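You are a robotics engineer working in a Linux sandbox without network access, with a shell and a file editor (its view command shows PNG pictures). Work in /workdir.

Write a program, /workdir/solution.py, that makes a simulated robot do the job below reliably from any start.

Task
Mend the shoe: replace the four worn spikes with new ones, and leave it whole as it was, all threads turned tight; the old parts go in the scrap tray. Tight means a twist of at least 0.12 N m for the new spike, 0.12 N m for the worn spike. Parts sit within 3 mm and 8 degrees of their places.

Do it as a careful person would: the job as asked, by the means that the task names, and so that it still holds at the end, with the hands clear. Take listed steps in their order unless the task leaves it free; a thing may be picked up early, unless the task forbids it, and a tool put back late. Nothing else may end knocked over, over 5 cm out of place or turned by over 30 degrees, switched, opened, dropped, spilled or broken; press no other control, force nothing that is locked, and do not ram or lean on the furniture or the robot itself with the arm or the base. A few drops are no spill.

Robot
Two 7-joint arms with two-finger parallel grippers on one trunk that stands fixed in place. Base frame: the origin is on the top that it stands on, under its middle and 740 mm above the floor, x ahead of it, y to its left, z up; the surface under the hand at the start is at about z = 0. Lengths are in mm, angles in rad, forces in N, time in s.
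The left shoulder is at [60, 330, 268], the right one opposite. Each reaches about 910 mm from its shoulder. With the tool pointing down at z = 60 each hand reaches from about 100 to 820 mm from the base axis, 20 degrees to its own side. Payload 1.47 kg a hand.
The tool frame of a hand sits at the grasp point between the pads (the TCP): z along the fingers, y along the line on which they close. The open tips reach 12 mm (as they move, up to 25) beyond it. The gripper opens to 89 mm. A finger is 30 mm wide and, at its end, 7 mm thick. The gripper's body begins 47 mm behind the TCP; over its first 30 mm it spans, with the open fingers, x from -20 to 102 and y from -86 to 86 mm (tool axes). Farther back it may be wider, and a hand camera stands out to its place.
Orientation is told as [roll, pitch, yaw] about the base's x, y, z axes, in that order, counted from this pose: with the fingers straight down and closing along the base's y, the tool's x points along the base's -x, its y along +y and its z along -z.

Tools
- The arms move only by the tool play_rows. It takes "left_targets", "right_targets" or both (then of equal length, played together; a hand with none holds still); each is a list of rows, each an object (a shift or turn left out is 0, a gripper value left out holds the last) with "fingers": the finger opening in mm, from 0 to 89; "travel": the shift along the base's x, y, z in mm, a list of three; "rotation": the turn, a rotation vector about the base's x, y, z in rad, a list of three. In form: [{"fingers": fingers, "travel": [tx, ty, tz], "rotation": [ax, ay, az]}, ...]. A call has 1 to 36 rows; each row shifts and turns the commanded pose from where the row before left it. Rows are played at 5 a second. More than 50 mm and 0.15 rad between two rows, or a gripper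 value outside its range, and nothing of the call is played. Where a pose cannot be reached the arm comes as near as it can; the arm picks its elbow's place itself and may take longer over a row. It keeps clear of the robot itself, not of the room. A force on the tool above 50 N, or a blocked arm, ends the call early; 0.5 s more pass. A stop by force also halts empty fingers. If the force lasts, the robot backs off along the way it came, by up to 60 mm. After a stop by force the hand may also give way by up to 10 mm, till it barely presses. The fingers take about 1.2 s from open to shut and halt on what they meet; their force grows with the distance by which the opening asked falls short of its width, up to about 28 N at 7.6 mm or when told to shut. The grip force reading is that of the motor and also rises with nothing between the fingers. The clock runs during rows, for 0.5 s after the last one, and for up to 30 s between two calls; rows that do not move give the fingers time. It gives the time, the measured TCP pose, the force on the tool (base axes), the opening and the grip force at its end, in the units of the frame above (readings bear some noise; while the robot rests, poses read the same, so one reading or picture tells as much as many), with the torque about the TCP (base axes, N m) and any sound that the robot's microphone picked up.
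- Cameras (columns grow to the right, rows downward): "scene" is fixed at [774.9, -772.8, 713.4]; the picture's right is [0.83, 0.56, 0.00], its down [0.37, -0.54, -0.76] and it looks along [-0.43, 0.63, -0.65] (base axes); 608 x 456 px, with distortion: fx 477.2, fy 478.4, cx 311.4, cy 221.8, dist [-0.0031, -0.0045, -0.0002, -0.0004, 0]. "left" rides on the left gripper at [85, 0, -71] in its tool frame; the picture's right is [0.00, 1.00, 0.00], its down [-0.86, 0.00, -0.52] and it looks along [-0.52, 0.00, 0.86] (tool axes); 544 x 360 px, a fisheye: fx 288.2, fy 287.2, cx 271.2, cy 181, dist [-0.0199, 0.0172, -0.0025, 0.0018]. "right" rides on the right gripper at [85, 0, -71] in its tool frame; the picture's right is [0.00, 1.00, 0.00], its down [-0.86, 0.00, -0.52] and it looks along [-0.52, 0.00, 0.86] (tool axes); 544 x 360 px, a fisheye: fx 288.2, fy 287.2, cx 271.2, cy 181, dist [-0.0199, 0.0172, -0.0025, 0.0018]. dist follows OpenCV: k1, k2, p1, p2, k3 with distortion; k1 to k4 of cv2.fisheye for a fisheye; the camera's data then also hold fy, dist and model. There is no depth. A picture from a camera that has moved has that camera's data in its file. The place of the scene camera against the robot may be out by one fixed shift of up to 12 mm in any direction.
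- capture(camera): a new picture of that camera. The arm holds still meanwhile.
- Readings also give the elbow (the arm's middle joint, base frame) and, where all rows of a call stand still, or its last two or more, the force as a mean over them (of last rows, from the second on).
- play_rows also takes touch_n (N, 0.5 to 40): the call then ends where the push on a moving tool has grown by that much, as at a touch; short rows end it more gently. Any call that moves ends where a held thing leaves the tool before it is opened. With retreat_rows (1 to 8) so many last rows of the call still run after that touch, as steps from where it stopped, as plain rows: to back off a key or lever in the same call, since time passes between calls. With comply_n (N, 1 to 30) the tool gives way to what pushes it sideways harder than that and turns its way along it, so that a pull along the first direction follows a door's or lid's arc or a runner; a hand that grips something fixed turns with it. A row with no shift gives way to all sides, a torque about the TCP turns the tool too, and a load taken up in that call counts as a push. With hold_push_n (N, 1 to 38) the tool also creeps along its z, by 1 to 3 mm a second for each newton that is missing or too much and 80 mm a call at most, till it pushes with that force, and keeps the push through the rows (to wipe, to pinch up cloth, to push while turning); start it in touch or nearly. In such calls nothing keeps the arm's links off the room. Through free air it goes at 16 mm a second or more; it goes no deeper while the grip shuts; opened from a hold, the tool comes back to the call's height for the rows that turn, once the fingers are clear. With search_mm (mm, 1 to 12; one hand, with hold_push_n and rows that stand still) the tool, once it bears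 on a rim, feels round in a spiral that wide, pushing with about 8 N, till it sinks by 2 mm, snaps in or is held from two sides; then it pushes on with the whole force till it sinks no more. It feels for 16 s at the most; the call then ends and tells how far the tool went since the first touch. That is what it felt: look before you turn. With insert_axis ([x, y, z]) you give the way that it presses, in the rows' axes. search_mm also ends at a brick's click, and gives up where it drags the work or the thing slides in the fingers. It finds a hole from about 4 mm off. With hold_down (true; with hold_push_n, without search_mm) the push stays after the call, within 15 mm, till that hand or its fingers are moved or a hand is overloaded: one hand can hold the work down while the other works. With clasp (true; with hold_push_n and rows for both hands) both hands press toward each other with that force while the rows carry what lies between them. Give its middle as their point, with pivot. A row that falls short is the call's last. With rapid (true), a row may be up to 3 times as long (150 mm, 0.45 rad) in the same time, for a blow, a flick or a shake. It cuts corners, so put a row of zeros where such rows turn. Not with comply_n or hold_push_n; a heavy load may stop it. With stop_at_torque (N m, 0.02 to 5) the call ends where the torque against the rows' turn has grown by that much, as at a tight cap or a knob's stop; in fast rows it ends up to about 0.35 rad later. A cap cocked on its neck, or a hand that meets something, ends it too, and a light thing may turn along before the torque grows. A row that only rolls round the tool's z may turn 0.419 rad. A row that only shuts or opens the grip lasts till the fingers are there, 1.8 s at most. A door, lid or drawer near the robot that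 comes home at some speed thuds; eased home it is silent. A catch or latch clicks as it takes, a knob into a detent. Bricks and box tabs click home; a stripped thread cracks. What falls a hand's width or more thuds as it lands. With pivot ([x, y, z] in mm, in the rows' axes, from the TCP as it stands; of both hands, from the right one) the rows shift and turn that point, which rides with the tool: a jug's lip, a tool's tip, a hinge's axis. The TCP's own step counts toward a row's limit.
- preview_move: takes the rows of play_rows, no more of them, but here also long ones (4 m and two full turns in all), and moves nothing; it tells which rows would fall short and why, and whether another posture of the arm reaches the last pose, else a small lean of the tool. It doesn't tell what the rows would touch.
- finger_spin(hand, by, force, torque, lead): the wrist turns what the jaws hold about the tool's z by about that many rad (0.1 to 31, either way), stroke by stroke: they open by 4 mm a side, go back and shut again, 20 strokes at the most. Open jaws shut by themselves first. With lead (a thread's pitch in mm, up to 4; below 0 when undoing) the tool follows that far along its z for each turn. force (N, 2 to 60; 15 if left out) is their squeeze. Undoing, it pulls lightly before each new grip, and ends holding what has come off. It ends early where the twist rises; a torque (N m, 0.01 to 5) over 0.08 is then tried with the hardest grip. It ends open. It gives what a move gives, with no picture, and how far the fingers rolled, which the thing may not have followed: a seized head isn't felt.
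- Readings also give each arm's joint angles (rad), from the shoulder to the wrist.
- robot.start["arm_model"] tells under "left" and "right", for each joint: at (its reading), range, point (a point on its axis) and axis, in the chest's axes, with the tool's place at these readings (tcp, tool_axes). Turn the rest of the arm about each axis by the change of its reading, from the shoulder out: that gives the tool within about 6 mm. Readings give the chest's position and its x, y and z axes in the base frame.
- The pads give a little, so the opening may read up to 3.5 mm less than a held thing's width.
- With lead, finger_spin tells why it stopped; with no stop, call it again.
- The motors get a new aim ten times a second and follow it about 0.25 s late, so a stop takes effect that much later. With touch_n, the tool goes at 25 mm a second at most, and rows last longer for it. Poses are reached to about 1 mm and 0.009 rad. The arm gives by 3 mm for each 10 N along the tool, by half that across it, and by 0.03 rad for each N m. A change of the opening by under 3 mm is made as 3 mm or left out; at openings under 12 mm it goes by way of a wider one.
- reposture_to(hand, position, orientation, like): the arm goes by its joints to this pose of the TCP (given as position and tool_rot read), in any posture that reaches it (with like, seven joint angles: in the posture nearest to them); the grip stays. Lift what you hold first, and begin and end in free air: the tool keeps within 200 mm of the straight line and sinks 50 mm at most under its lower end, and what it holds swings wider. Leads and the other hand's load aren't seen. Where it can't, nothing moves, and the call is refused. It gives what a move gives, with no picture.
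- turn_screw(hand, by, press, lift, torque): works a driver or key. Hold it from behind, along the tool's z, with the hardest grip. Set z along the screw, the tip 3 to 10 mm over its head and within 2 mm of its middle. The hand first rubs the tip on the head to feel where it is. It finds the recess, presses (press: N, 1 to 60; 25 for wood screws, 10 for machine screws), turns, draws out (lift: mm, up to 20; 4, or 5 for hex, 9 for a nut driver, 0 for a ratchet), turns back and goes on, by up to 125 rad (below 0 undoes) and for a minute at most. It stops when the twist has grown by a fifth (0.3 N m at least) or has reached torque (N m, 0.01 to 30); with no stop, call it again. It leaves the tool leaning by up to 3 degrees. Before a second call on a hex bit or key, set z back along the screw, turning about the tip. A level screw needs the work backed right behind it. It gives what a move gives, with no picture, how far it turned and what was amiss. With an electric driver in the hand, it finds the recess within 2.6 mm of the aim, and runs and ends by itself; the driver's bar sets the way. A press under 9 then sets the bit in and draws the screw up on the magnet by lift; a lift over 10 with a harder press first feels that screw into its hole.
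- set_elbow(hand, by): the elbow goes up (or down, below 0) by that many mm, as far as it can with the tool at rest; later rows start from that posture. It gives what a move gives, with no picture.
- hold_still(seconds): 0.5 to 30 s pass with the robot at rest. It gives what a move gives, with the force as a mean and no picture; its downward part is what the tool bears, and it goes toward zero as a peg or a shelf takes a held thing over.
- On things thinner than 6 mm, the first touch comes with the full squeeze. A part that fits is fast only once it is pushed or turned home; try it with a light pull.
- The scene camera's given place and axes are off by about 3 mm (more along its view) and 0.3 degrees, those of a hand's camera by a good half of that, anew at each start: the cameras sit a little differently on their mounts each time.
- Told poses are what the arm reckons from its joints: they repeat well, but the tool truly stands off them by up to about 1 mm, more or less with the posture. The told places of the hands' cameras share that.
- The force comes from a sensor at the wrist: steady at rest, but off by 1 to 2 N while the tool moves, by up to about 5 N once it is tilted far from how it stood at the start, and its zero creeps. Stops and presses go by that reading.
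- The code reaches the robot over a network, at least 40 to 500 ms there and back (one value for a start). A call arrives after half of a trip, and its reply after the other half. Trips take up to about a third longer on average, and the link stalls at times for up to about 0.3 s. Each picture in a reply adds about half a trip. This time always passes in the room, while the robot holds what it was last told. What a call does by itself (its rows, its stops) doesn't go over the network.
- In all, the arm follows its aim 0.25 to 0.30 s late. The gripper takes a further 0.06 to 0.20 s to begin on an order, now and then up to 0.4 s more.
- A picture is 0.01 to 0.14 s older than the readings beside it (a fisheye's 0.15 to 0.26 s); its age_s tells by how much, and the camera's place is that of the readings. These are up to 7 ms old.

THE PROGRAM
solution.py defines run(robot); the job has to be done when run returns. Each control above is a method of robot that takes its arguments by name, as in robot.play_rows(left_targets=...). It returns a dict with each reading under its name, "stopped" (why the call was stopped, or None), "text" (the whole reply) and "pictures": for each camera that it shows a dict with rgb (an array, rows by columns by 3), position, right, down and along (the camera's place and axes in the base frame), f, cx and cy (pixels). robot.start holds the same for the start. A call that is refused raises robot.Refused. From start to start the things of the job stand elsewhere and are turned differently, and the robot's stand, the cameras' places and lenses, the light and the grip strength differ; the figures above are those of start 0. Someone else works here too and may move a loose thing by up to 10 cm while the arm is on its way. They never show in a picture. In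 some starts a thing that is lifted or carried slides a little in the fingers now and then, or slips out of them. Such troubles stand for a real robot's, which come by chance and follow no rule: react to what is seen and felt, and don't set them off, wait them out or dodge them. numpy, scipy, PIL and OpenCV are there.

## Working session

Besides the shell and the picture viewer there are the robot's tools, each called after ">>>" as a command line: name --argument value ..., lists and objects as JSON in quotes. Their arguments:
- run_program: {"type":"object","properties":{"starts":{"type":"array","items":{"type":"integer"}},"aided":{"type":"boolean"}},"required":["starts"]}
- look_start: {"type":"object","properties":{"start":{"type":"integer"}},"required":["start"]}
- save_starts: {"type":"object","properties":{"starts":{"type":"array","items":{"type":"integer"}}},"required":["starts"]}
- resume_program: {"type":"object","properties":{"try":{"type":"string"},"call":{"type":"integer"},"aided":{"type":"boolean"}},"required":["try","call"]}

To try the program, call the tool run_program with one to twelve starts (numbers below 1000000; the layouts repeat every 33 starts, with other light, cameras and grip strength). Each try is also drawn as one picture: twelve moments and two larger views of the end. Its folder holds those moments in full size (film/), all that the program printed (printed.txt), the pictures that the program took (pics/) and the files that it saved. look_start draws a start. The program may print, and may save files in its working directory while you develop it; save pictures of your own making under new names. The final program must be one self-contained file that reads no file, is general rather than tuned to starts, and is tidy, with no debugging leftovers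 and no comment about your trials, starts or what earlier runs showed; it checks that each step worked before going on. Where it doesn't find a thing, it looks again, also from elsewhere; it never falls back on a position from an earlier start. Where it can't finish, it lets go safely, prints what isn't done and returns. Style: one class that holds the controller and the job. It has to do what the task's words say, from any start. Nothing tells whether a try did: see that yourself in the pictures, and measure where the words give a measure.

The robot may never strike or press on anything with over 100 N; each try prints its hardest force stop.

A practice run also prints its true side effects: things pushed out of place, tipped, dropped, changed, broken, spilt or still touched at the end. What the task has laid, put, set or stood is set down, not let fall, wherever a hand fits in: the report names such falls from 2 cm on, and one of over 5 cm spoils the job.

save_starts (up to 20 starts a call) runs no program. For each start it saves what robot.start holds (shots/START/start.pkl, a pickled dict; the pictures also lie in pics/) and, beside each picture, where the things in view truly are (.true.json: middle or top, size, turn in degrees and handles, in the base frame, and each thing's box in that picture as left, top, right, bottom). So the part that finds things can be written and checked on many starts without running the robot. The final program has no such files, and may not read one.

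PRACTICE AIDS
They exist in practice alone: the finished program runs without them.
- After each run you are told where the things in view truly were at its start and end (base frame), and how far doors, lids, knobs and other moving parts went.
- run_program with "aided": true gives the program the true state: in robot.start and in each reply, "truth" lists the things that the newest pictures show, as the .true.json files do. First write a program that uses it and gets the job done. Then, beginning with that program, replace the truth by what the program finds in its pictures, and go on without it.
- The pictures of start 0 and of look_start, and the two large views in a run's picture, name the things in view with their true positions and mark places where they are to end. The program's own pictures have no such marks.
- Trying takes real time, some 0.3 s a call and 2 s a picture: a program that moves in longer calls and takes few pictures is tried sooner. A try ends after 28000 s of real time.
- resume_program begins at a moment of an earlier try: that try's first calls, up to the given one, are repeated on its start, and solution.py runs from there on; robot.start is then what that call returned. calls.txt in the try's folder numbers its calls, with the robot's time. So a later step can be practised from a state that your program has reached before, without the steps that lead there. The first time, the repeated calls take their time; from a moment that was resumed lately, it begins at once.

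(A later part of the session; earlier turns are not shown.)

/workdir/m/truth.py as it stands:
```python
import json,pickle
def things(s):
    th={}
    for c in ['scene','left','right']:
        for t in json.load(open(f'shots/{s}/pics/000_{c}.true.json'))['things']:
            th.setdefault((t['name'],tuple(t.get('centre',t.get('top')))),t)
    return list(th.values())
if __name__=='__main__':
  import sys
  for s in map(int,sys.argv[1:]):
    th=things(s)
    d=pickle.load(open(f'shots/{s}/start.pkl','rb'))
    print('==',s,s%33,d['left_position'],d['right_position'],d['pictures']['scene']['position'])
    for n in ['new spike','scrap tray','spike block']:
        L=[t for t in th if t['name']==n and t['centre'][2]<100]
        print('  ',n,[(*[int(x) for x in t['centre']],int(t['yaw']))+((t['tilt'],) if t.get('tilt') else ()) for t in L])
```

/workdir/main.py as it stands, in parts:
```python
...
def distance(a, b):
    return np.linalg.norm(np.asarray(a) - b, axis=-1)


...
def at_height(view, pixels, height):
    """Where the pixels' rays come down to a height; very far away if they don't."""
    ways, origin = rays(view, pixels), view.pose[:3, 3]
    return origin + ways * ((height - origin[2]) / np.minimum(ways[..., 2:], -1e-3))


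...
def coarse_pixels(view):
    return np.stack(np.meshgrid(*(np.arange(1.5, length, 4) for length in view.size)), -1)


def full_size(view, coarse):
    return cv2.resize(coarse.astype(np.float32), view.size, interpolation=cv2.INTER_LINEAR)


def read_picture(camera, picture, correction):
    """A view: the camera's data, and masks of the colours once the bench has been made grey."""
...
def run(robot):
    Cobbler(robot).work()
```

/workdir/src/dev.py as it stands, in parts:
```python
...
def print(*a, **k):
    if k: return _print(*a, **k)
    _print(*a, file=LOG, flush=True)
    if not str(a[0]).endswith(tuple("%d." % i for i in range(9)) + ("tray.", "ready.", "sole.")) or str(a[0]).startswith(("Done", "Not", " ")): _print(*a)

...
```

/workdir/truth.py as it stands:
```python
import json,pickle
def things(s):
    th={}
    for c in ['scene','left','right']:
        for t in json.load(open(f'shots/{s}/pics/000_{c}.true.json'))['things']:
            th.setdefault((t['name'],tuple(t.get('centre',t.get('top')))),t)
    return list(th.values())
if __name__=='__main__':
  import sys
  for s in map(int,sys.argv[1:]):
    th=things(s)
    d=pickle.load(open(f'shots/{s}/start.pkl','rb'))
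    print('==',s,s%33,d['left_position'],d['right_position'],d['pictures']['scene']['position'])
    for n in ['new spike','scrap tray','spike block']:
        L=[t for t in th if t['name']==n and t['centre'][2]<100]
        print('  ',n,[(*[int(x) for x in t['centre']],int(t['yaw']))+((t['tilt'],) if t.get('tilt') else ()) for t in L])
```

View /workdir/runs/013_start0/film.png

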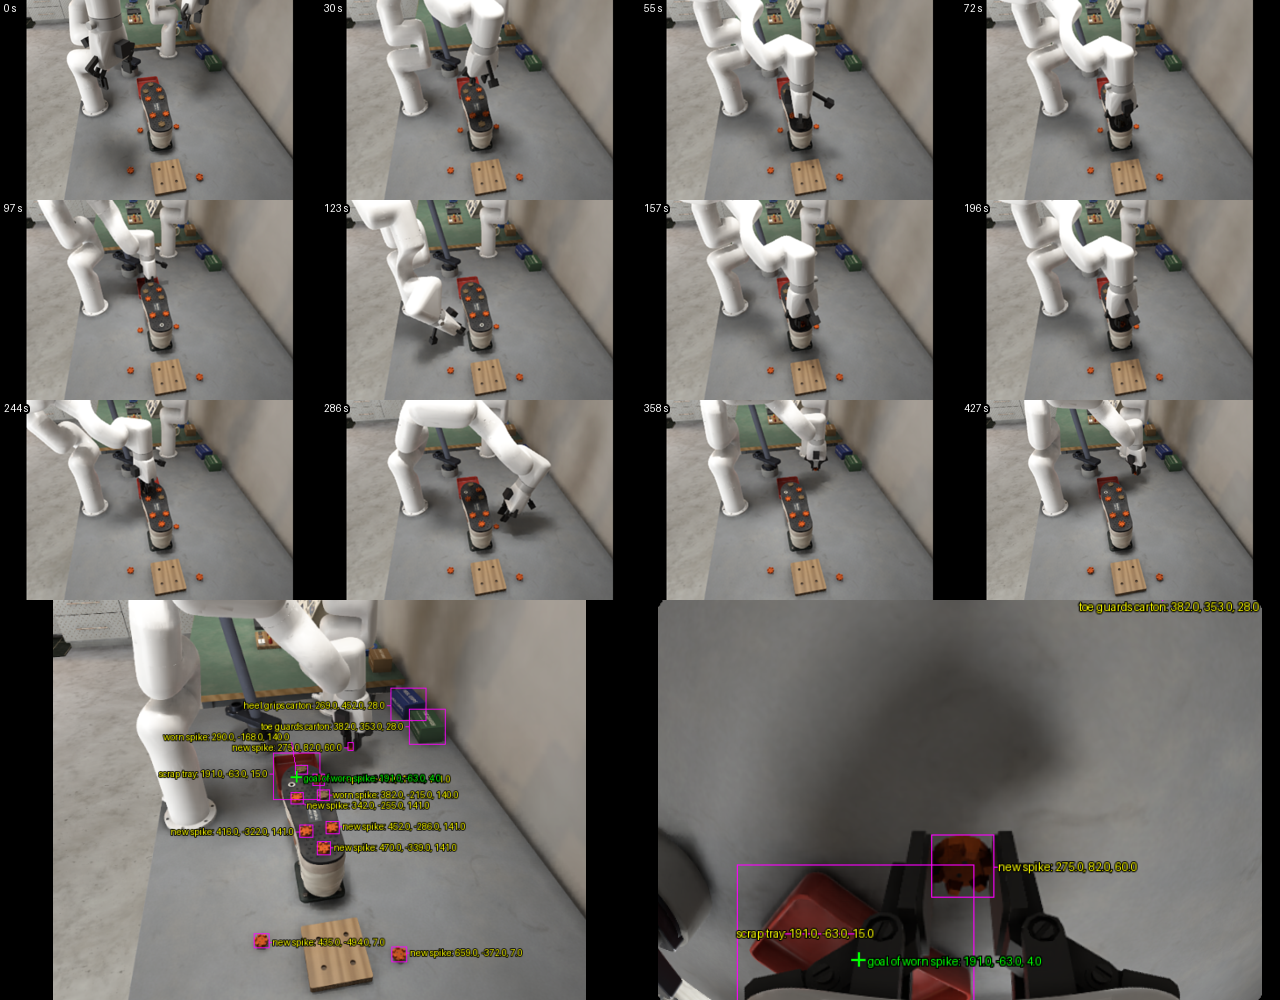

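```bash
cd /workdir && cut -c1-260 runs/013_start0/log.txt | sed -n '131,285p' | grep -v "^   shoe" | sed 's/\[.stopped in.*/STOP/'
```

```text
94 tighten>straddle>feel_toward r 13x{'travel': [-0.02, -0.01, -1.44]} {'touch_n': 3.0} t 182.7 p [470.3, -338.8, 162.0] r [0.007, -0.002, 2.612] F [-0.5, -0.1, 0.1] Tz -0.01 w 35.6  STOP
95 tighten>grip_at>move r 1x{'travel': [-0.2, -0.47, 3.5], 'rotation': [0.01, -0.01, 0.01]}  t 183.6 p [470.0, -339.0, 165.1] r [-0.004, -0.005, 2.621] F [0.0, -0.1, -0.5] Tz -0.01 w 35.6  
96 tighten>grip_at>shut r 1x{'fingers': 0}  t 185.3 p [470.0, -339.3, 165.2] r [-0.002, -0.005, 2.621] F [-0.6, -1.3, -0.1] Tz 0.0 w 24.8  
97 insert>tighten>twist r 15x{'rotation': [0.0, 0.0, -0.14], 'travel': [0.0, 0.0, -0.07]} {'stop_at_torque': 0.1} t 189.0 p [469.5, -338.9, 164.3] r [-0.004, 0.002, 0.52] F [-2.5, 2.0, 0.5] Tz 0.02 w 24.8  
98 insert>tighten>release r 1x{'fingers': 36.0}  t 190.3 p [470.2, -339.6, 164.2] r [-0.003, 0.002, 0.529] F [-0.3, -0.1, -0.2] Tz -0.01 w 35.6  
99 tighten>grip_at>move r 15x{'travel': [-0.01, 0.02, 0.09], 'rotation': [0.0, 0.0, 0.14]}  t 194.0 p [470.2, -339.5, 165.0] r [-0.004, -0.002, 2.62] F [-0.1, 0.1, -0.5] Tz -0.01 w 35.6  
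100 tighten>grip_at>shut r 1x{'fingers': 0}  t 195.5 p [470.2, -339.4, 166.2] r [-0.004, 0.0, 2.618] F [0.1, 0.6, -0.1] Tz -0.01 w 24.8  
101 insert>tighten>twist r 15x{'rotation': [0.0, 0.0, -0.14], 'travel': [0.0, 0.0, -0.07]} {'stop_at_torque': 0.1} t 199.3 p [469.3, -339.2, 165.4] r [-0.002, 0.002, 0.843] F [0.1, 0.3, 0.0] Tz -0.12 w 24.8  STOP
102 insert>tighten>release r 1x{'fingers': 36.0}  t 200.6 p [469.3, -339.3, 165.4] r [-0.002, 0.002, 0.852] F [-0.4, -0.2, -0.4] Tz 0.0 w 35.6  
103 tighten>grip_at>move r 13x{'travel': [0.06, 0.0, 0.01], 'rotation': [0.0, 0.0, 0.14]}  t 203.9 p [470.7, -339.1, 165.1] r [-0.002, -0.002, 2.616] F [-0.2, -0.2, 0.0] Tz 0.0 w 35.6  
104 tighten>grip_at>move r 1x{'travel': [-0.6, -0.17, 0.4]}  t 204.9 p [470.0, -339.7, 166.3] r [-0.002, -0.002, 2.613] F [-0.2, -0.2, -0.1] Tz 0.0 w 35.6  
105 tighten>grip_at>shut r 1x{'fingers': 0}  t 206.4 p [470.3, -339.2, 166.2] r [-0.002, -0.002, 2.613] F [1.6, 1.5, -0.3] Tz -0.03 w 24.4  
106 insert>tighten>twist r 31x{'rotation': [0.0, 0.0, -0.03], 'travel': [0.0, 0.0, -0.01]} {'stop_at_torque': 0.17} t 209.7 p [470.0, -339.1, 166.2] r [0.005, -0.002, 2.477] F [-0.1, -0.4, -0.1] Tz 0.05 w 24.4  STOP
107 insert>tighten>release r 1x{'fingers': 36.0}  t 211.0 p [470.0, -339.1, 166.2] r [0.005, -0.002, 2.477] F [0.0, -0.5, -0.3] Tz -0.01 w 36.3  
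108 insert>tighten>move r 2x{'travel': [0.05, -0.09, 9.65], 'rotation': [0.0, -0.0, 0.07]}  t 212.1 p [470.4, -338.9, 185.7] r [0.0, 0.0, 2.618] F [-0.2, 0.0, -0.3] Tz 0.0 w 36.3  
109 insert>tighten>withdraw r 2x{'travel': [0.0, 0.0, 10.0]}  t 213.2 p [470.2, -340.0, 205.4] r [0.0, 0.0, 2.616] F [-0.1, -0.3, -0.2] Tz -0.01 w 36.3  
== unscrewing the worn spike in socket 5
Unscrewing the worn spike in socket 5.
  That failed: no hand can get there.
110 back_off>release r 1x{'fingers': 36.0}  t 214.4 p [470.3, -339.9, 205.1] r [0.0, 0.0, 2.616] F [-0.1, -0.2, -0.3] Tz 0.0 w 36.3  
== FAILED
== unscrewing the worn spike in socket 5
Unscrewing the worn spike in socket 5.
  That failed: no hand can get there.
111 back_off>release r 1x{'fingers': 36.0}  t 215.6 p [470.3, -339.9, 205.1] r [0.0, 0.0, 2.616] F [-0.1, -0.3, -0.3] Tz -0.01 w 36.3  
== FAILED
== unscrewing the worn spike in socket 5
Unscrewing the worn spike in socket 5.
  That failed: no hand can get there.
112 back_off>release r 1x{'fingers': 36.0}  t 216.8 p [470.3, -339.9, 205.1] r [0.0, 0.0, 2.616] F [0.0, -0.2, -0.2] Tz 0.0 w 36.3  
== FAILED
== unscrewing the worn spike in socket 5
Unscrewing the worn spike in socket 5.
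  That failed: no hand can get there.
113 back_off>release r 1x{'fingers': 36.0}  t 217.9 p [470.3, -340.0, 205.1] r [0.0, 0.0, 2.616] F [-0.1, -0.3, -0.2] Tz 0.0 w 36.3  
== FAILED
== unscrewing the worn spike in socket 6
Unscrewing the worn spike in socket 6.
114 go>travel>swing r   t 220.0 p [302.3, -220.7, 225.1] r [-0.003, 0.006, 2.354] F [-0.1, 0.2, -0.4] Tz 0.0 w 36.3 q [0.105, -0.77, 0.271, 2.667, 0.194, 1.227, 1.023] 
115 unscrew>look>capture capture right
116 unscrew>straddle>move r 3x{'travel': [0.2, -0.04, -16.37]}  t 222.2 p [303.4, -220.7, 176.4] r [0.002, 0.0, 2.354] F [-0.3, -0.4, -0.3] Tz 0.0 w 36.3  
117 unscrew>straddle>move r 1x{'travel': [-0.51, -0.13, -0.4]}  t 223.1 p [303.6, -220.8, 176.0] r [0.0, -0.009, 2.363] F [-0.5, 0.0, -0.6] Tz -0.01 w 36.3  
118 unscrew>straddle>feel_toward r 13x{'travel': [-0.05, -0.0, -1.46]} {'touch_n': 3.0} t 226.1 p [302.6, -220.9, 162.1] r [0.002, -0.002, 2.354] F [-0.2, 0.3, 0.2] Tz 0.01 w 36.3  STOP
119 unscrew>grip_at>move r 1x{'travel': [0.29, 0.07, 3.5]}  t 227.0 p [302.9, -221.0, 165.6] r [0.002, 0.0, 2.354] F [0.0, 0.1, -0.1] Tz -0.01 w 36.3  
120 unscrew>grip_at>shut r 1x{'fingers': 0}  t 228.5 p [302.8, -221.2, 165.6] r [0.003, 0.0, 2.354] F [-1.3, -1.1, 0.0] Tz 0.0 w 24.8  
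121 unscrew>twist r 11x{'rotation': [0.0, 0.0, 0.19], 'travel': [0.0, 0.0, 0.09]}  t 231.4 p [302.5, -220.7, 166.6] r [0.002, 0.002, -1.831] F [-0.5, 0.3, -0.4] Tz -0.02 w 24.8  
122 unscrew>lifts_off r 3x{'travel': [0.0, 0.0, 1.3]}  t 232.8 p [302.4, -220.7, 166.6] r [0.0, 0.003, -1.832] F [4.5, 2.5, -9.7] Tz -0.01 w 24.8  
123 unscrew>release r 1x{'fingers': 36.0}  t 234.5 p [302.5, -220.7, 166.6] r [0.0, 0.003, -1.832] F [-0.1, -0.2, -0.7] Tz -0.01 w 35.6  
124 unscrew>grip_at>move r 15x{'travel': [0.03, -0.01, -0.07], 'rotation': [-0.0, 0.0, -0.14]}  t 238.2 p [302.6, -220.7, 169.1] r [-0.004, 0.002, 2.356] F [-0.1, 0.0, -0.3] Tz -0.01 w 35.6  
125 unscrew>grip_at>move r 1x{'travel': [0.29, -0.13, -3.5], 'rotation': [-0.0, 0.0, 0.0]}  t 239.2 p [302.9, -220.5, 166.0] r [-0.002, 0.002, 2.358] F [-0.3, -0.1, -0.1] Tz 0.0 w 35.6  
126 unscrew>grip_at>shut r 1x{'fingers': 0}  t 240.7 p [302.7, -220.8, 166.0] r [0.004, 0.002, 2.358] F [-1.2, -1.9, 0.4] Tz 0.0 w 24.8  
127 unscrew>twist r 11x{'rotation': [0.0, 0.0, 0.19], 'travel': [0.0, 0.0, 0.09]}  t 243.6 p [302.4, -220.7, 167.1] r [0.0, 0.005, -1.827] F [-2.2, 2.7, 0.5] Tz -0.04 w 24.8  
128 unscrew>lifts_off r 3x{'travel': [0.0, 0.0, 1.3]}  t 245.0 p [302.4, -220.7, 167.1] r [0.0, 0.005, -1.827] F [1.5, 4.5, -6.7] Tz -0.03 w 24.8  
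129 unscrew>release r 1x{'fingers': 36.0}  t 246.9 p [302.4, -220.7, 167.1] r [0.0, 0.005, -1.824] F [-0.3, -0.3, -0.2] Tz 0.0 w 35.6  
130 unscrew>grip_at>move r 16x{'travel': [0.03, -0.01, -0.09], 'rotation': [-0.0, 0.0, -0.13]}  t 250.8 p [302.9, -221.1, 169.1] r [0.007, -0.004, 2.349] F [-0.3, -0.2, 0.1] Tz 0.0 w 35.6  
131 unscrew>grip_at>move r 1x{'travel': [-0.01, 0.27, -3.5], 'rotation': [0.0, -0.01, 0.01]}  t 251.8 p [302.7, -220.3, 165.4] r [-0.002, -0.002, 2.351] F [-0.4, -0.2, 0.2] Tz 0.0 w 35.6  
132 unscrew>grip_at>shut r 1x{'fingers': 0}  t 253.2 p [302.7, -221.3, 165.2] r [0.0, -0.002, 2.356] F [-0.5, -2.7, 0.4] Tz 0.01 w 24.8  
133 unscrew>twist r 11x{'rotation': [0.0, 0.0, 0.19], 'travel': [0.0, 0.0, 0.09]}  t 256.1 p [302.8, -220.3, 166.3] r [-0.002, 0.0, -1.831] F [0.0, -0.1, -0.3] Tz -0.01 w 24.8  
134 unscrew>lifts_off r 3x{'travel': [0.0, 0.0, 1.3]}  t 257.5 p [302.3, -220.3, 170.6] r [-0.002, 0.0, -1.834] F [-0.5, -0.3, -0.2] Tz -0.01 w 24.8  
135 unscrew>move r 1x{'travel': [0.0, 0.0, 16.0]}  t 258.4 p [302.6, -220.1, 186.2] r [-0.002, -0.002, -1.834] F [-0.1, -0.4, -0.1] Tz -0.01 w 24.8  
136 unscrew>move r 15x{'travel': [0.02, -0.05, 0.29], 'rotation': [-0.0, -0.0, -0.14]}  t 262.1 p [303.3, -220.4, 191.4] r [0.0, -0.001, 2.358] F [-0.1, -0.3, 0.0] Tz 0.0 w 24.8  
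== laying worn spike 2 in the tray
Laying worn spike 2 in the tray.
137 go>travel>swing r   t 264.5 p [305.5, -54.5, 231.5] r [0.035, 0.185, -2.597] F [0.0, -0.5, -0.3] Tz 0.01 w 24.8 q [0.347, -0.534, 0.494, 2.52, 0.204, 0.937, 0.152] 
138 go>travel>swing r   t 266.4 p [208.8, -84.6, 91.7] r [0.006, -0.176, -1.573] F [-0.4, -0.3, -0.2] Tz 0.0 w 24.8 q [0.412, -0.34, 0.696, 2.726, 0.171, 0.841, -0.63] 
139 scrap>look>capture capture right
140 scrap>put_down>move r 3x{'travel': [0.04, -3.28, -14.68]}  t 268.4 p [209.2, -94.0, 48.6] r [-0.005, -0.173, -1.571] F [-0.2, -0.5, -0.3] Tz -0.01 w 24.8  
141 scrap>put_down>feel_toward r 16x{'travel': [-0.02, -0.03, -1.5]} {'touch_n': 3.0} t 271.6 p [209.3, -93.7, 33.5] r [-0.007, -0.173, -1.571] F [-0.3, -0.4, 0.5] Tz -0.02 w 24.8  STOP
142 scrap>put_down>release r 1x{'fingers': 36.0}  t 272.9 p [209.5, -93.6, 33.5] r [-0.005, -0.172, -1.571] F [0.0, -0.3, -0.4] Tz -0.01 w 35.6  
143 scrap>put_down>move r 1x{'travel': [0.1, 3.42, 19.7]}  t 273.8 p [209.5, -90.6, 53.5] r [-0.005, -0.171, -1.573] F [0.1, -0.4, -0.1] Tz -0.02 w 35.6  
144 scrap>put_down>withdraw r 1x{'travel': [0.11, 3.4, 19.71]}  t 274.7 p [208.9, -87.2, 72.8] r [-0.005, -0.171, -1.571] F [-0.2, -0.4, -0.5] Tz 0.0 w 35.6  
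145 scrap>look>capture capture right
== fetching a new spike for socket 6
Fetching a new spike for socket 6.
146 go>travel>swing r   t 280.2 p [488.7, -165.6, 120.9] r [0.002, 0.351, 1.051] F [-0.4, -0.3, -0.4] Tz -0.01 w 35.6 q [0.466, 0.314, -0.012, 1.936, -0.202, 1.194, 2.651] 
147 look_at>look>capture capture right
   locate 1 [ 462.55 -213.78    7.05] tilt 1 misfit 0.040 floor 0.0 truth [462.0, -214.0, 7.0] tilt 0 err [0.55 0.22 0.05]
148 go>travel>swing r   t 285.3 p [484.5, -191.6, 84.4] r [0.003, -0.489, -2.361] F [-0.5, -0.3, -0.2] Tz -0.02 w 35.6 q [0.379, 0.463, 0.03, 1.838, -0.195, 1.306, -0.278] 
149 fetch>move r 1x{'travel': [-0.14, -0.37, -0.31]}  t 286.5 p [484.5, -192.5, 84.1] r [-0.007, -0.487, -2.349] F [-0.3, -0.4, -0.5] Tz -0.03 w 35.6  
150 fetch>look>capture capture right
   locate 2 [ 463.33 -212.96    7.26] tilt 5 misfit 0.044 floor 0.0 truth [462.0, -214.0, 7.0] tilt 0 err [1.33 1.04 0.26]
151 fetch>pick_up>move r 2x{'travel': [-6.32, -5.97, -17.56]}  t 288.3 p [472.1, -204.6, 48.4] r [0.005, -0.489, -2.354] F [0.2, -0.4, -0.1] Tz -0.06 w 35.6  
152 fetch>pick_up>move r 1x{'travel': [-0.24, 0.17, 0.58], 'rotation': [0.0, 0.0, -0.0]}  t 289.1 p [471.7, -204.6, 49.3] r [0.003, -0.487, -2.363] F [-0.5, -0.4, 0.0] Tz -0.02 w 35.6  
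153 fetch>pick_up>feel_toward r 14x{'travel': [-0.46, -0.46, -1.28]} {'touch_n': 5} t 292.7 p [464.6, -211.5, 31.1] r [0.004, -0.489, -2.361] F [-0.3, -0.5, -0.3] Tz -0.03 w 35.6  
154 fetch>pick_up>shut r 1x{'fingers': 0}  t 294.2 p [464.4, -211.4, 31.3] r [-0.002, -0.49, -2.36] F [-0.2, -0.4, 0.0] Tz -0.04 w 24.8  
155 fetch>pick_up>withdraw r 3x{'travel': [6.71, 6.6, 17.65]}  t 295.6 p [484.6, -191.1, 84.0] r [-0.002, -0.49, -2.36] F [-0.1, -0.3, -0.1] Tz -0.04 w 24.8  
156 look_in_hand>look>capture capture right
   inside [ 9.68  0.   22.09] axis [-0.4   0.02 -0.92] truth [482.0, -193.0, 60.0] tilt 0 err [ 1.25  0.62 -0.04]
== starting a new spike in socket 6
Starting a new spike in socket 6.
157 go>travel>swing r   t 298.9 p [396.4, 36.5, 86.2] r [-0.002, -0.416, -2.616] F [-0.1, -0.6, -0.2] Tz -0.06 w 24.8 q [0.656, 0.579, 0.154, 1.642, 0.028, 1.328, 0.264] 
158 set_aside>put_down>move r 3x{'travel': [-7.04, -3.77, -13.67]}  t 301.0 p [375.5, 26.2, 44.9] r [0.0, -0.41, -2.616] F [-0.8, -0.3, -0.5] Tz -0.01 w 24.8  
159 set_aside>put_down>feel_toward r 16x{'travel': [-0.01, -0.06, -1.42]} {'touch_n': 3.0} t 304.1 p [375.2, 24.8, 31.8] r [-0.002, -0.408, -2.616] F [-0.8, -0.3, 0.2] Tz -0.03 w 24.8  STOP
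160 set_aside>put_down>release r 1x{'fingers': 36.0}  t 305.4 p [375.2, 24.8, 31.7] r [0.0, -0.408, -2.616] F [-0.5, -0.4, -0.2] Tz -0.03 w 35.6  
161 set_aside>put_down>move r 2x{'travel': [3.43, 1.99, 9.18]}  t 306.5 p [382.1, 28.3, 50.1] r [-0.002, -0.408, -2.616] F [-0.1, -0.3, -0.1] Tz -0.03 w 35.6  
162 set_aside>put_down>withdraw r 3x{'travel': [4.59, 2.63, 12.24]}  t 307.8 p [396.1, 36.6, 86.6] r [-0.002, -0.408, -2.616] F [-0.1, -0.5, -0.2] Tz -0.04 w 35.6  
== fetching a new spike for socket 6
Fetching a new spike for socket 6.
163 go>travel>swing r   t 309.8 p [368.2, 13.3, 134.3] r [0.001, 0.002, -2.094] F [-0.2, -0.5, -0.2] Tz -0.01 w 35.6 q [0.597, 0.096, 0.244, 2.218, -0.033, 0.829, -0.185] 
164 look_at>look>capture capture right
   locate 1 [374.69  24.77   7.06] tilt 1 misfit 0.039 floor 0.0 truth [375.0, 25.0, 7.0] tilt 0 err [-0.31 -0.23  0.06]
165 go>travel>swing r   t 311.9 p [374.9, 24.6, 89.6] r [-0.002, 0.0, -1.831] F [0.1, -0.2, -0.4] Tz -0.02 w 35.6 q [0.588, 0.225, 0.26, 2.204, -0.086, 0.724, -0.405] 
166 fetch>move r 1x{'travel': [-0.21, 0.17, -0.04]}  t 312.9 p [375.0, 24.9, 89.7] r [-0.002, 0.0, -1.833] F [0.1, -0.1, -0.2] Tz -0.01 w 35.6  
167 fetch>look>capture capture right
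   locate 2 [374.81  25.05   7.05] tilt 1 misfit 0.041 floor 0.0 truth [375.0, 25.0, 7.0] tilt 0 err [-0.19  0.05  0.05]
168 fetch>pick_up>move r 3x{'travel': [-0.06, 0.05, -13.38]}  t 314.9 p [374.1, 25.2, 49.2] r [-0.002, 0.0, -1.833] F [-0.1, -0.3, -0.2] Tz -0.01 w 35.6  
169 fetch>pick_up>move r 1x{'travel': [0.71, -0.15, 0.35]}  t 315.9 p [375.4, 24.8, 49.2] r [-0.002, 0.0, -1.833] F [-0.1, -0.1, -0.3] Tz -0.02 w 35.6  
170 fetch>pick_up>feel_toward r 14x{'travel': [-0.04, 0.02, -1.4]} {'touch_n': 5} t 319.4 p [375.6, 25.1, 29.2] r [0.005, 0.0, -1.834] F [0.0, -0.3, -0.6] Tz -0.01 w 35.6  
171 fetch>pick_up>shut r 1x{'fingers': 0}  t 321.0 p [375.4, 25.0, 30.6] r [0.005, 0.0, -1.834] F [-0.3, -0.4, -0.3] Tz -0.01 w 24.4  
172 fetch>pick_up>withdraw r 2x{'travel': [-0.1, 0.03, 20.0]}  t 322.1 p [374.4, 25.3, 69.6] r [0.003, 0.0, -1.834] F [-0.1, -0.2, -0.4] Tz -0.01 w 24.4  
173 look_in_hand>look>capture capture right
   inside [-15.3    0.98  43.52] axis [ 0.12  0.02 -0.99] truth [375.0, 25.0, 47.0] tilt 0 err [ -3.51 -14.77 -20.92]
== starting a new spike in socket 6
Starting a new spike in socket 6.
174 go>travel>swing r   t 324.4 p [350.9, 53.1, 111.3] r [-0.002, 0.12, -2.093] F [-0.1, 0.1, -0.4] Tz -0.01 w 24.4 q [0.641, 0.138, 0.276, 2.283, -0.035, 0.607, -0.108] 
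175 set_aside>put_down>move r 3x{'travel': [1.27, 2.0, -15.07]}  t 325.7 p [354.7, 58.3, 66.1] r [0.0, 0.12, -2.091] F [-0.3, -0.1, -0.5] Tz -0.01 w 24.4  
176 set_aside>put_down>feel_toward r 16x{'travel': [0.0, 0.05, -1.44]} {'touch_n': 3.0} t 329.6 p [355.1, 58.7, 43.7] r [-0.002, 0.12, -2.099] F [0.1, -0.4, -0.4] Tz 0.0 w 24.4  
  That failed: the spike met no floor.
177 back_off>withdraw r 2x{'travel': [-1.17, -2.09, 19.86]}  t 330.7 p [352.6, 54.4, 84.0] r [-0.002, 0.12, -2.099] F [0.2, -0.1, -0.5] Tz -0.01 w 24.4  
== FAILED
== starting a new spike in socket 6
Starting a new spike in socket 6.
178 go>travel>swing r   t 332.0 p [301.3, 53.2, 111.4] r [0.0, 0.12, -2.099] F [0.3, -0.3, -0.2] Tz 0.0 w 24.4 q [0.682, 0.052, 0.325, 2.388, -0.021, 0.585, -0.019] 
179 set_aside>put_down>move r 3x{'travel': [1.3, 2.0, -15.1]}  t 333.4 p [305.5, 58.9, 66.1] r [0.0, 0.121, -2.092] F [0.1, -0.2, -0.6] Tz 0.0 w 24.4  
180 set_aside>put_down>feel_toward r 16x{'travel': [-0.02, 0.02, -1.44]} {'touch_n': 3.0} t 337.4 p [305.7, 58.8, 43.8] r [0.0, 0.121, -2.092] F [0.1, 0.0, -0.2] Tz -0.01 w 24.4  
  That failed: the spike met no floor.
181 back_off>withdraw r 2x{'travel': [-1.2, -2.09, 19.85]}  t 338.5 p [303.3, 54.5, 83.3] r [0.0, 0.121, -2.092] F [0.1, -0.1, -0.6] Tz -0.02 w 24.4  
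== FAILED
== starting a new spike in socket 6
Starting a new spike in socket 6.
182 go>travel>swing r   t 341.5 p [298.5, 50.8, 111.7] r [0.003, 0.122, -0.522] F [-0.1, -0.6, -0.2] Tz -0.02 w 24.4 q [0.487, 0.12, 0.483, 2.279, 0.096, 0.766, -1.721] 
183 set_aside>put_down>move r 3x{'travel': [-2.18, 1.13, -15.2]}  t 342.8 p [291.4, 54.0, 66.1] r [-0.005, 0.115, -0.524] F [0.0, 0.0, -0.4] Tz -0.02 w 24.4  
184 set_aside>put_down>feel_toward r 16x{'travel': [0.03, 0.01, -1.44]} {'touch_n': 3.0} t 346.7 p [291.6, 53.8, 43.8] r [-0.001, 0.122, -0.525] F [-0.1, -0.1, -0.3] Tz -0.02 w 24.4  
  That failed: the spike met no floor.
185 back_off>withdraw r 3x{'travel': [1.41, -0.8, 13.23]}  t 348.1 p [295.8, 51.3, 83.4] r [-0.001, 0.122, -0.525] F [-0.1, -0.2, -0.5] Tz -0.01 w 24.4  
== FAILED
== starting a new spike in socket 6
Starting a new spike in socket 6.
186 go>travel>swing r   t 349.4 p [348.0, 50.4, 111.1] r [-0.001, 0.124, -0.525] F [0.1, -0.2, -0.2] Tz -0.01 w 24.4 q [0.386, 0.225, 0.508, 2.157, 0.017, 0.81, -1.745] 
187 set_aside>put_down>move r 3x{'travel': [-2.18, 1.23, -15.0]}  t 350.7 p [341.0, 54.3, 66.2] r [0.003, 0.119, -0.523] F [-0.3, 0.0, -0.4] Tz -0.02 w 24.4  
188 set_aside>put_down>feel_toward r 16x{'travel': [0.03, -0.01, -1.44]} {'touch_n': 3.0} t 354.6 p [341.1, 53.9, 44.2] r [-0.004, 0.122, -0.523] F [0.0, -0.2, -0.1] Tz -0.02 w 24.4  
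  That failed: the spike met no floor.
189 back_off>withdraw r 3x{'travel': [1.43, -0.76, 13.23]}  t 356.0 p [345.0, 51.4, 83.5] r [-0.004, 0.122, -0.523] F [-0.1, -0.4, -0.1] Tz -0.03 w 24.4  
== FAILED
== starting a new spike in socket 6
Starting a new spike in socket 6.
```

```bash
cd /workdir && sed -n '62,200p' mock1.txt | grep -v "isn't where"; ls runs/013_start0/pics | head -80 | tr '\n' ' '
```

```text
       That failed: there is no free way for the arm.
     Not done: the shoe was not inspected.
14 OK  sim 628s calls 304 pics 34 minclear 8.6 falls [] cpu 33s
15 OK  sim 756s calls 369 pics 46 minclear 7.1 falls [] cpu 43s
000_left.json 000_left.png 000_right.json 000_right.png 000_scene.json 000_scene.png 012_right.json 012_right.png 015_right.json 015_right.png 017_right.json 017_right.png 020_right.json 020_right.png 059_right.json 059_right.png 067_right.json 067_right.png 072_right.json 072_right.png 075_right.json 075_right.png 083_right.json 083_right.png 092_right.json 092_right.png 096_right.json 096_right.png 102_right.json 102_right.png 105_right.json 105_right.png 144_right.json 144_right.png 171_right.json 171_right.png 178_right.json 178_right.png 180_right.json 180_right.png 184_right.json 184_right.png 190_right.json 190_right.png 199_right.json 199_right.png 202_right.json 202_right.png 209_right.json 209_right.png 
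```

```bash
cd /workdir && ps aux | grep mock | head; cat > replay.py <<'E'
"""Load the replies of a run."""
import pickle,glob
def load(n):
    f=open(glob.glob('runs/%03d_*'%n)[0]+'/replies.pkl','rb'); out=[]
    while True:
        try: out.append(pickle.load(f))
        except EOFError: return out
class Refused(Exception): pass
class Replay:
    Refused=Refused
    def __init__(s,n,stop=None): s.R=load(n); s.start=s.R[0]; s.n=0; s.stop=stop
    def __getattr__(s,name):
        def call(**kw):
            s.n+=1
            if s.n==s.stop or s.n>=len(s.R): raise SystemExit
            r=s.R[s.n]
            if r[0]=='refused': raise Refused(r[1])
            assert r[0]==name,(s.n,r[0],name)
            return r[2]
        return call
E
cat > t8.py <<'E'
import sys,cv2,numpy as np
from main import *
from replay import load
R=load(int(sys.argv[1])); T=[]
for k in map(int,sys.argv[2:]):
    cam=R[k][1]['camera']; p=R[k][2]['pictures'][cam]; v=read_picture(cam,p,np.eye(4))
    im=p['rgb'][150:300,200:350,::-1]; g=(255*(im/255.)**.5).astype(np.uint8); m=g.copy(); m[v.masks['new'][150:300,200:350]]=(0,255,0); m[v.masks['tray'][150:300,200:350]]=(255,0,255);m[v.masks['worn'][150:300,200:350]]=(255,255,0)
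    T.append(cv2.resize(np.vstack([im,g,m]),None,fx=2,fy=2,interpolation=cv2.INTER_CUBIC))
cv2.imwrite('v/a.png',np.hstack(T))
E
python t8.py 13 64 80 83 156 173
```

```text
agent     2971  0.0  0.0   4320  2616 ?        S    00:21   0:00 grep mock
```

View /workdir/v/a.png

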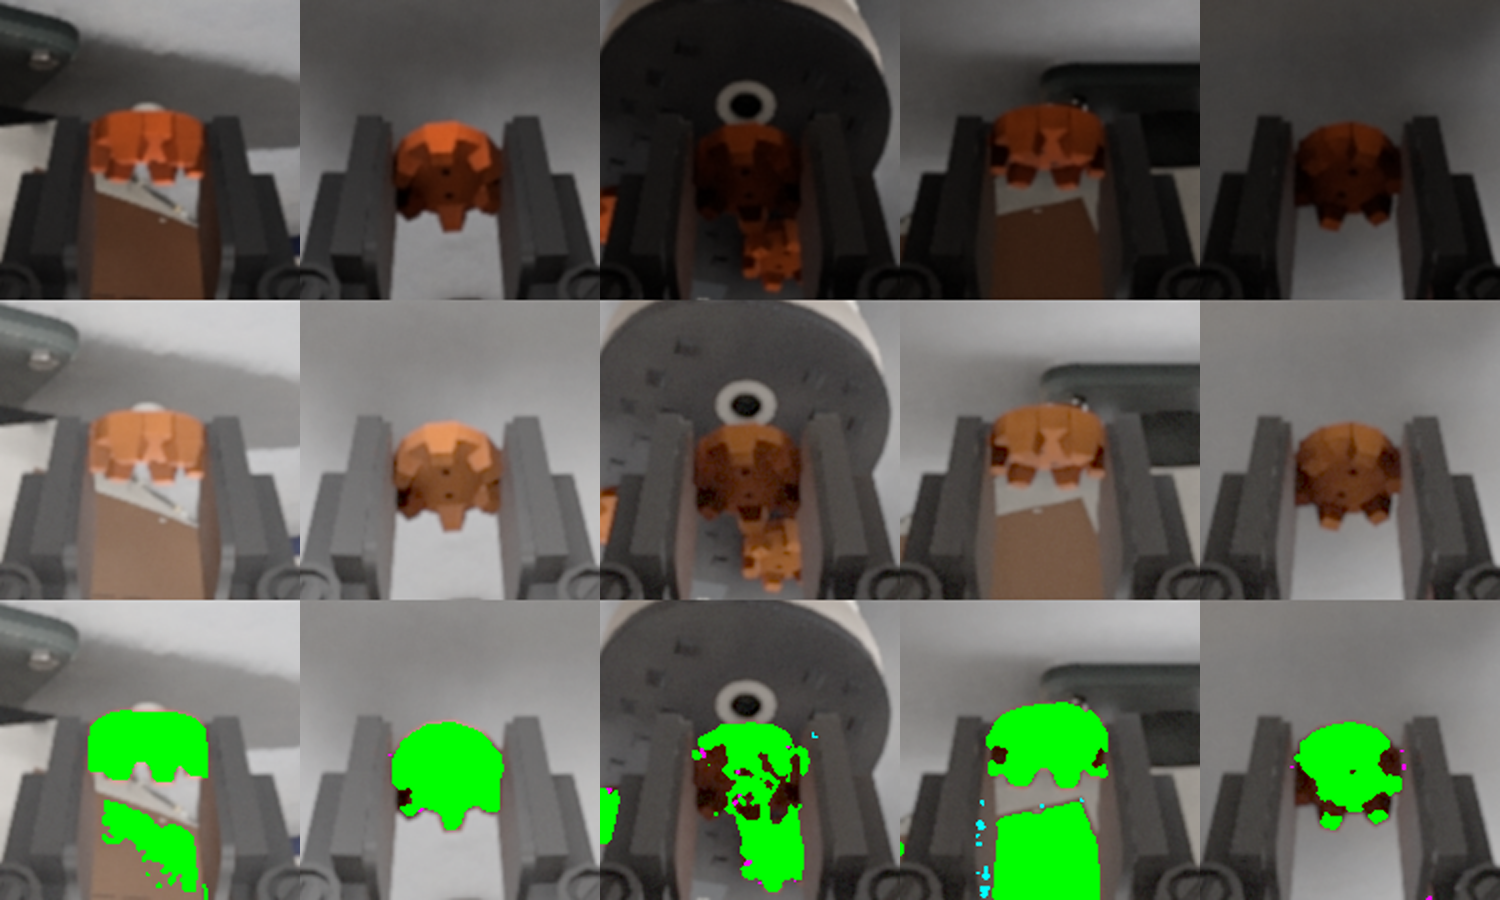

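```bash
cd /workdir && cat > t9.py <<'E'
import sys,cv2,numpy as np,pickle,glob
from main import *
from replay import load
from truth import things
from cam import shoepose
import matplotlib; matplotlib.use('Agg'); import matplotlib.pyplot as plt
E
python -c "import matplotlib; print(matplotlib.__version__)"; cat > t9.py <<'E'
import sys,cv2,numpy as np,pickle,glob,os
from main import *
from replay import load
from truth import things
from cam import shoepose
# 2-D histograms of hue/sat against value for all coloured pixels
def wb(p):
    im=cv2.GaussianBlur(p['rgb'].astype(np.float32)/255,(0,0),0.6); _,s,v=cv2.split(cv2.cvtColor(im,cv2.COLOR_RGB2HSV))
    vw=read_picture('x',p,np.eye(4)); nearby=distance(at_height(vw,coarse_pixels(vw),0),(300,0,0))<700
    near=full_size(vw,nearby)>.5; g=(s<.3)&(v>.15)&(v<.9)&near
    im/=np.median(im[g]/im[g].mean(1,keepdims=True),axis=0); return im,near
R=load(13); P=[r[2]['pictures'][r[1]['camera']] for r in R[1:] if r[0]=='capture']
px=np.concatenate([cv2.cvtColor(im,cv2.COLOR_RGB2HSV)[near] for im,near in map(wb,P)])
px=px[px[:,1]>.25]; h=(px[:,0]+180)%360-180
T=[]
for lo,hi in((.03,.08),(.08,.13),(.13,.2),(.2,.35),(.35,.6),(.6,1.2)):
    m=(px[:,2]>lo)&(px[:,2]<=hi); H=np.histogram2d(px[m,1],h[m],bins=(75,70),range=((.25,1),(-15,55)))[0][::-1]
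    im=cv2.resize(cv2.applyColorMap((255*np.log1p(H)/np.log1p(H.max())).astype(np.uint8),cv2.COLORMAP_TURBO),None,fx=6,fy=6,interpolation=0)
    for x in range(-10,55,10): cv2.line(im,((x+15)*6,0),((x+15)*6,449),(200,200,200),1); cv2.putText(im,str(x),((x+15)*6,445),0,.4,(255,255,255))
    for s in range(30,100,10): cv2.line(im,(0,(100-s)*6),(419,(100-s)*6),(200,200,200),1); cv2.putText(im,str(s),(0,(100-s)*6),0,.4,(255,255,255))
    cv2.putText(im,f'v {lo}-{hi}',(280,20),0,.6,(255,255,255)); T.append(im)
cv2.imwrite('v/a.png',np.vstack([np.hstack(T[:3]),np.hstack(T[3:])]))
E
python t9.py; sed -n '62,200p' mock1.txt | grep -v "isn't where"
```

```text
       That failed: there is no free way for the arm.
     Not done: the shoe was not inspected.
14 OK  sim 628s calls 304 pics 34 minclear 8.6 falls [] cpu 33s
15 OK  sim 756s calls 369 pics 46 minclear 7.1 falls [] cpu 43s
16 OK  sim 613s calls 301 pics 34 minclear 13.5 falls [] cpu 30sTraceback (most recent call last):
  File "<string>", line 1, in <module>
    import matplotlib; print(matplotlib.__version__)
    ^^^^^^^^^^^^^^^^^
ModuleNotFoundError: No module named 'matplotlib'
```

View /workdir/v/a.png

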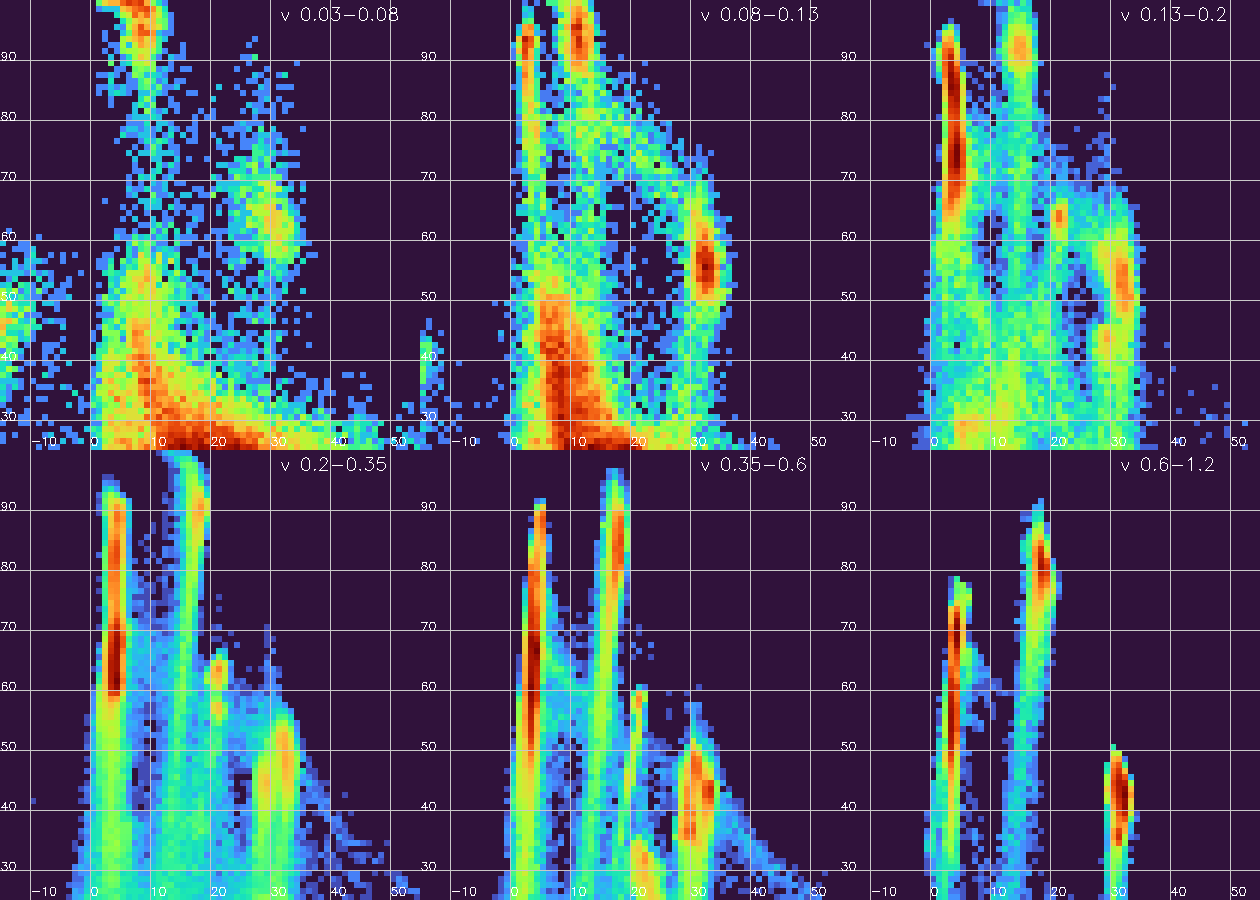

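```bash
cd /workdir && cat > t10.py <<'E'
exec(open('t9.py').read().split('R=load')[0])
import json
rows=[];allpx=[]
for s in sorted(map(int,os.listdir('shots'))):
    st=pickle.load(open(f'shots/{s}/start.pkl','rb'))
    for c,p in st['pictures'].items():
        im,near=wb(p); hsv=cv2.cvtColor(im,cv2.COLOR_RGB2HSV); hsv[...,0]=(hsv[...,0]+180)%360-180; row=[]
        allpx.append(hsv[near&(hsv[...,1]>.25)])
        for n,lo,hi,sm in(('new spike',9,27,.5),('worn spike',24,47,.25),('scrap tray',-12,10,.3)):
            m=np.zeros(near.shape,bool)
            for t in json.load(open(f'shots/{s}/pics/000_{c}.true.json'))['things']:
                if t['name']==n: l,tp,r,b=t['box']; m[max(tp,0):b,max(l,0):r]=1
            m&=(hsv[...,0]>lo)&(hsv[...,0]<hi)&(hsv[...,1]>sm)
            row+=list(np.median(hsv[m],0)) if m.sum()>80 else [np.nan]*3
        rows.append(row)
rows=np.array(rows); np.set_printoptions(precision=2,suppress=True,linewidth=150)
print(np.nanpercentile(rows,[0,3,10,50,90,97,100],axis=0))
px=np.concatenate(allpx)
exec('h=px[:,0]\nT=[]'+open('t9.py').read().split('T=[]')[1])
E
python t10.py
```

```text
Traceback (most recent call last):
  File "/workdir/t10.py", line 12, in <module>
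    if t['name']==n: l,tp,r,b=t['box']; m[max(tp,0):b,max(l,0):r]=1
                              ~^^^^^^^
KeyError: 'box'
```

View /workdir/v/a.png

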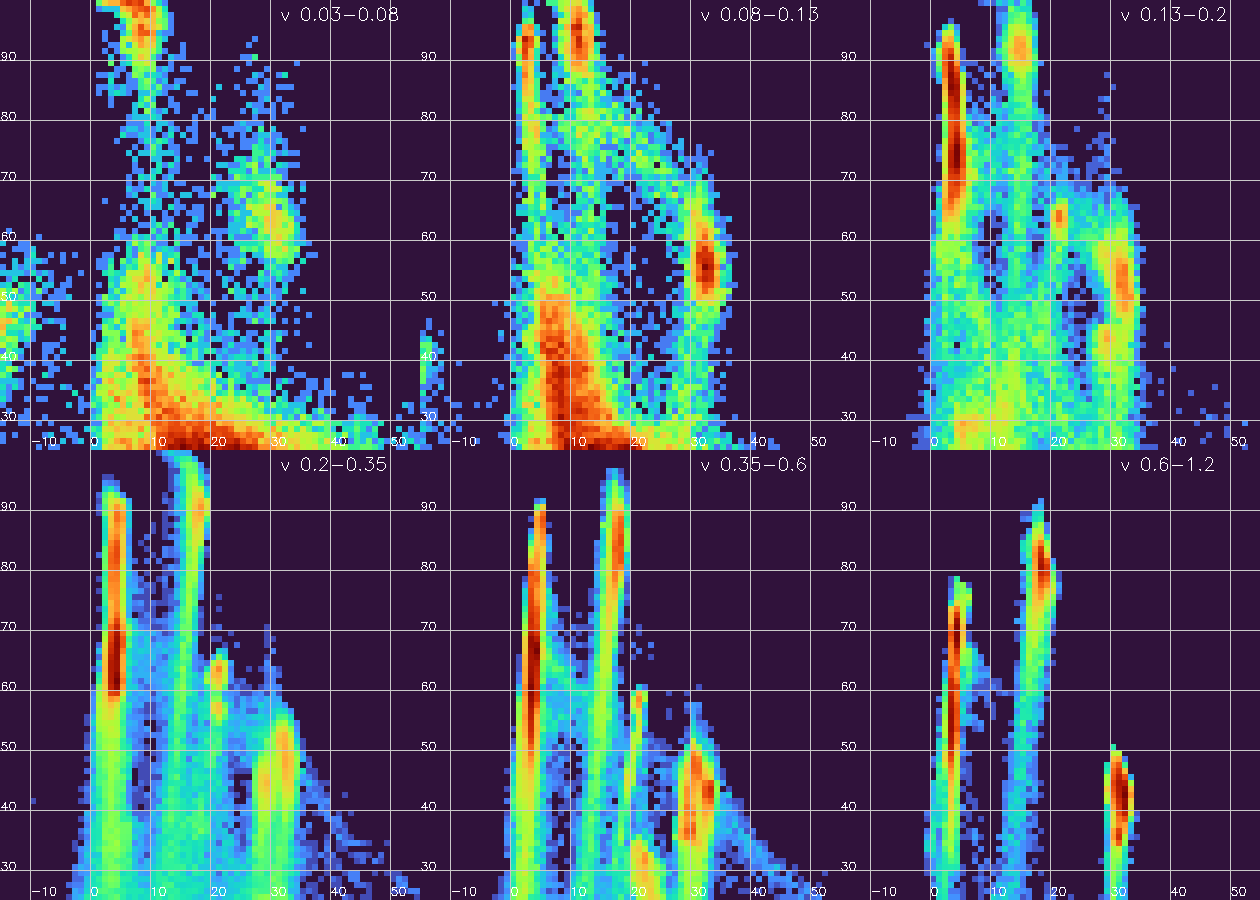

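```bash
cd /workdir && sed -i "s/if t\['name'\]==n: l/if t['name']==n and 'box' in t: l/" t10.py && python t10.py
```

```text
[[17.15  0.65  0.39 29.59  0.27  0.08  0.99  0.37  0.27]
 [17.33  0.72  0.42 32.22  0.34  0.27  1.97  0.42  0.35]
 [17.49  0.75  0.48 32.57  0.37  0.32  2.7   0.49  0.41]
 [18.05  0.77  0.6  33.21  0.39  0.42  3.68  0.64  0.56]
 [18.66  0.79  0.75 34.11  0.41  0.54  4.3   0.69  0.74]
 [19.24  0.8   0.79 34.76  0.41  0.59  4.51  0.7   0.81]
 [20.14  0.81  0.82 35.83  0.42  0.61  6.46  0.72  0.85]]
```

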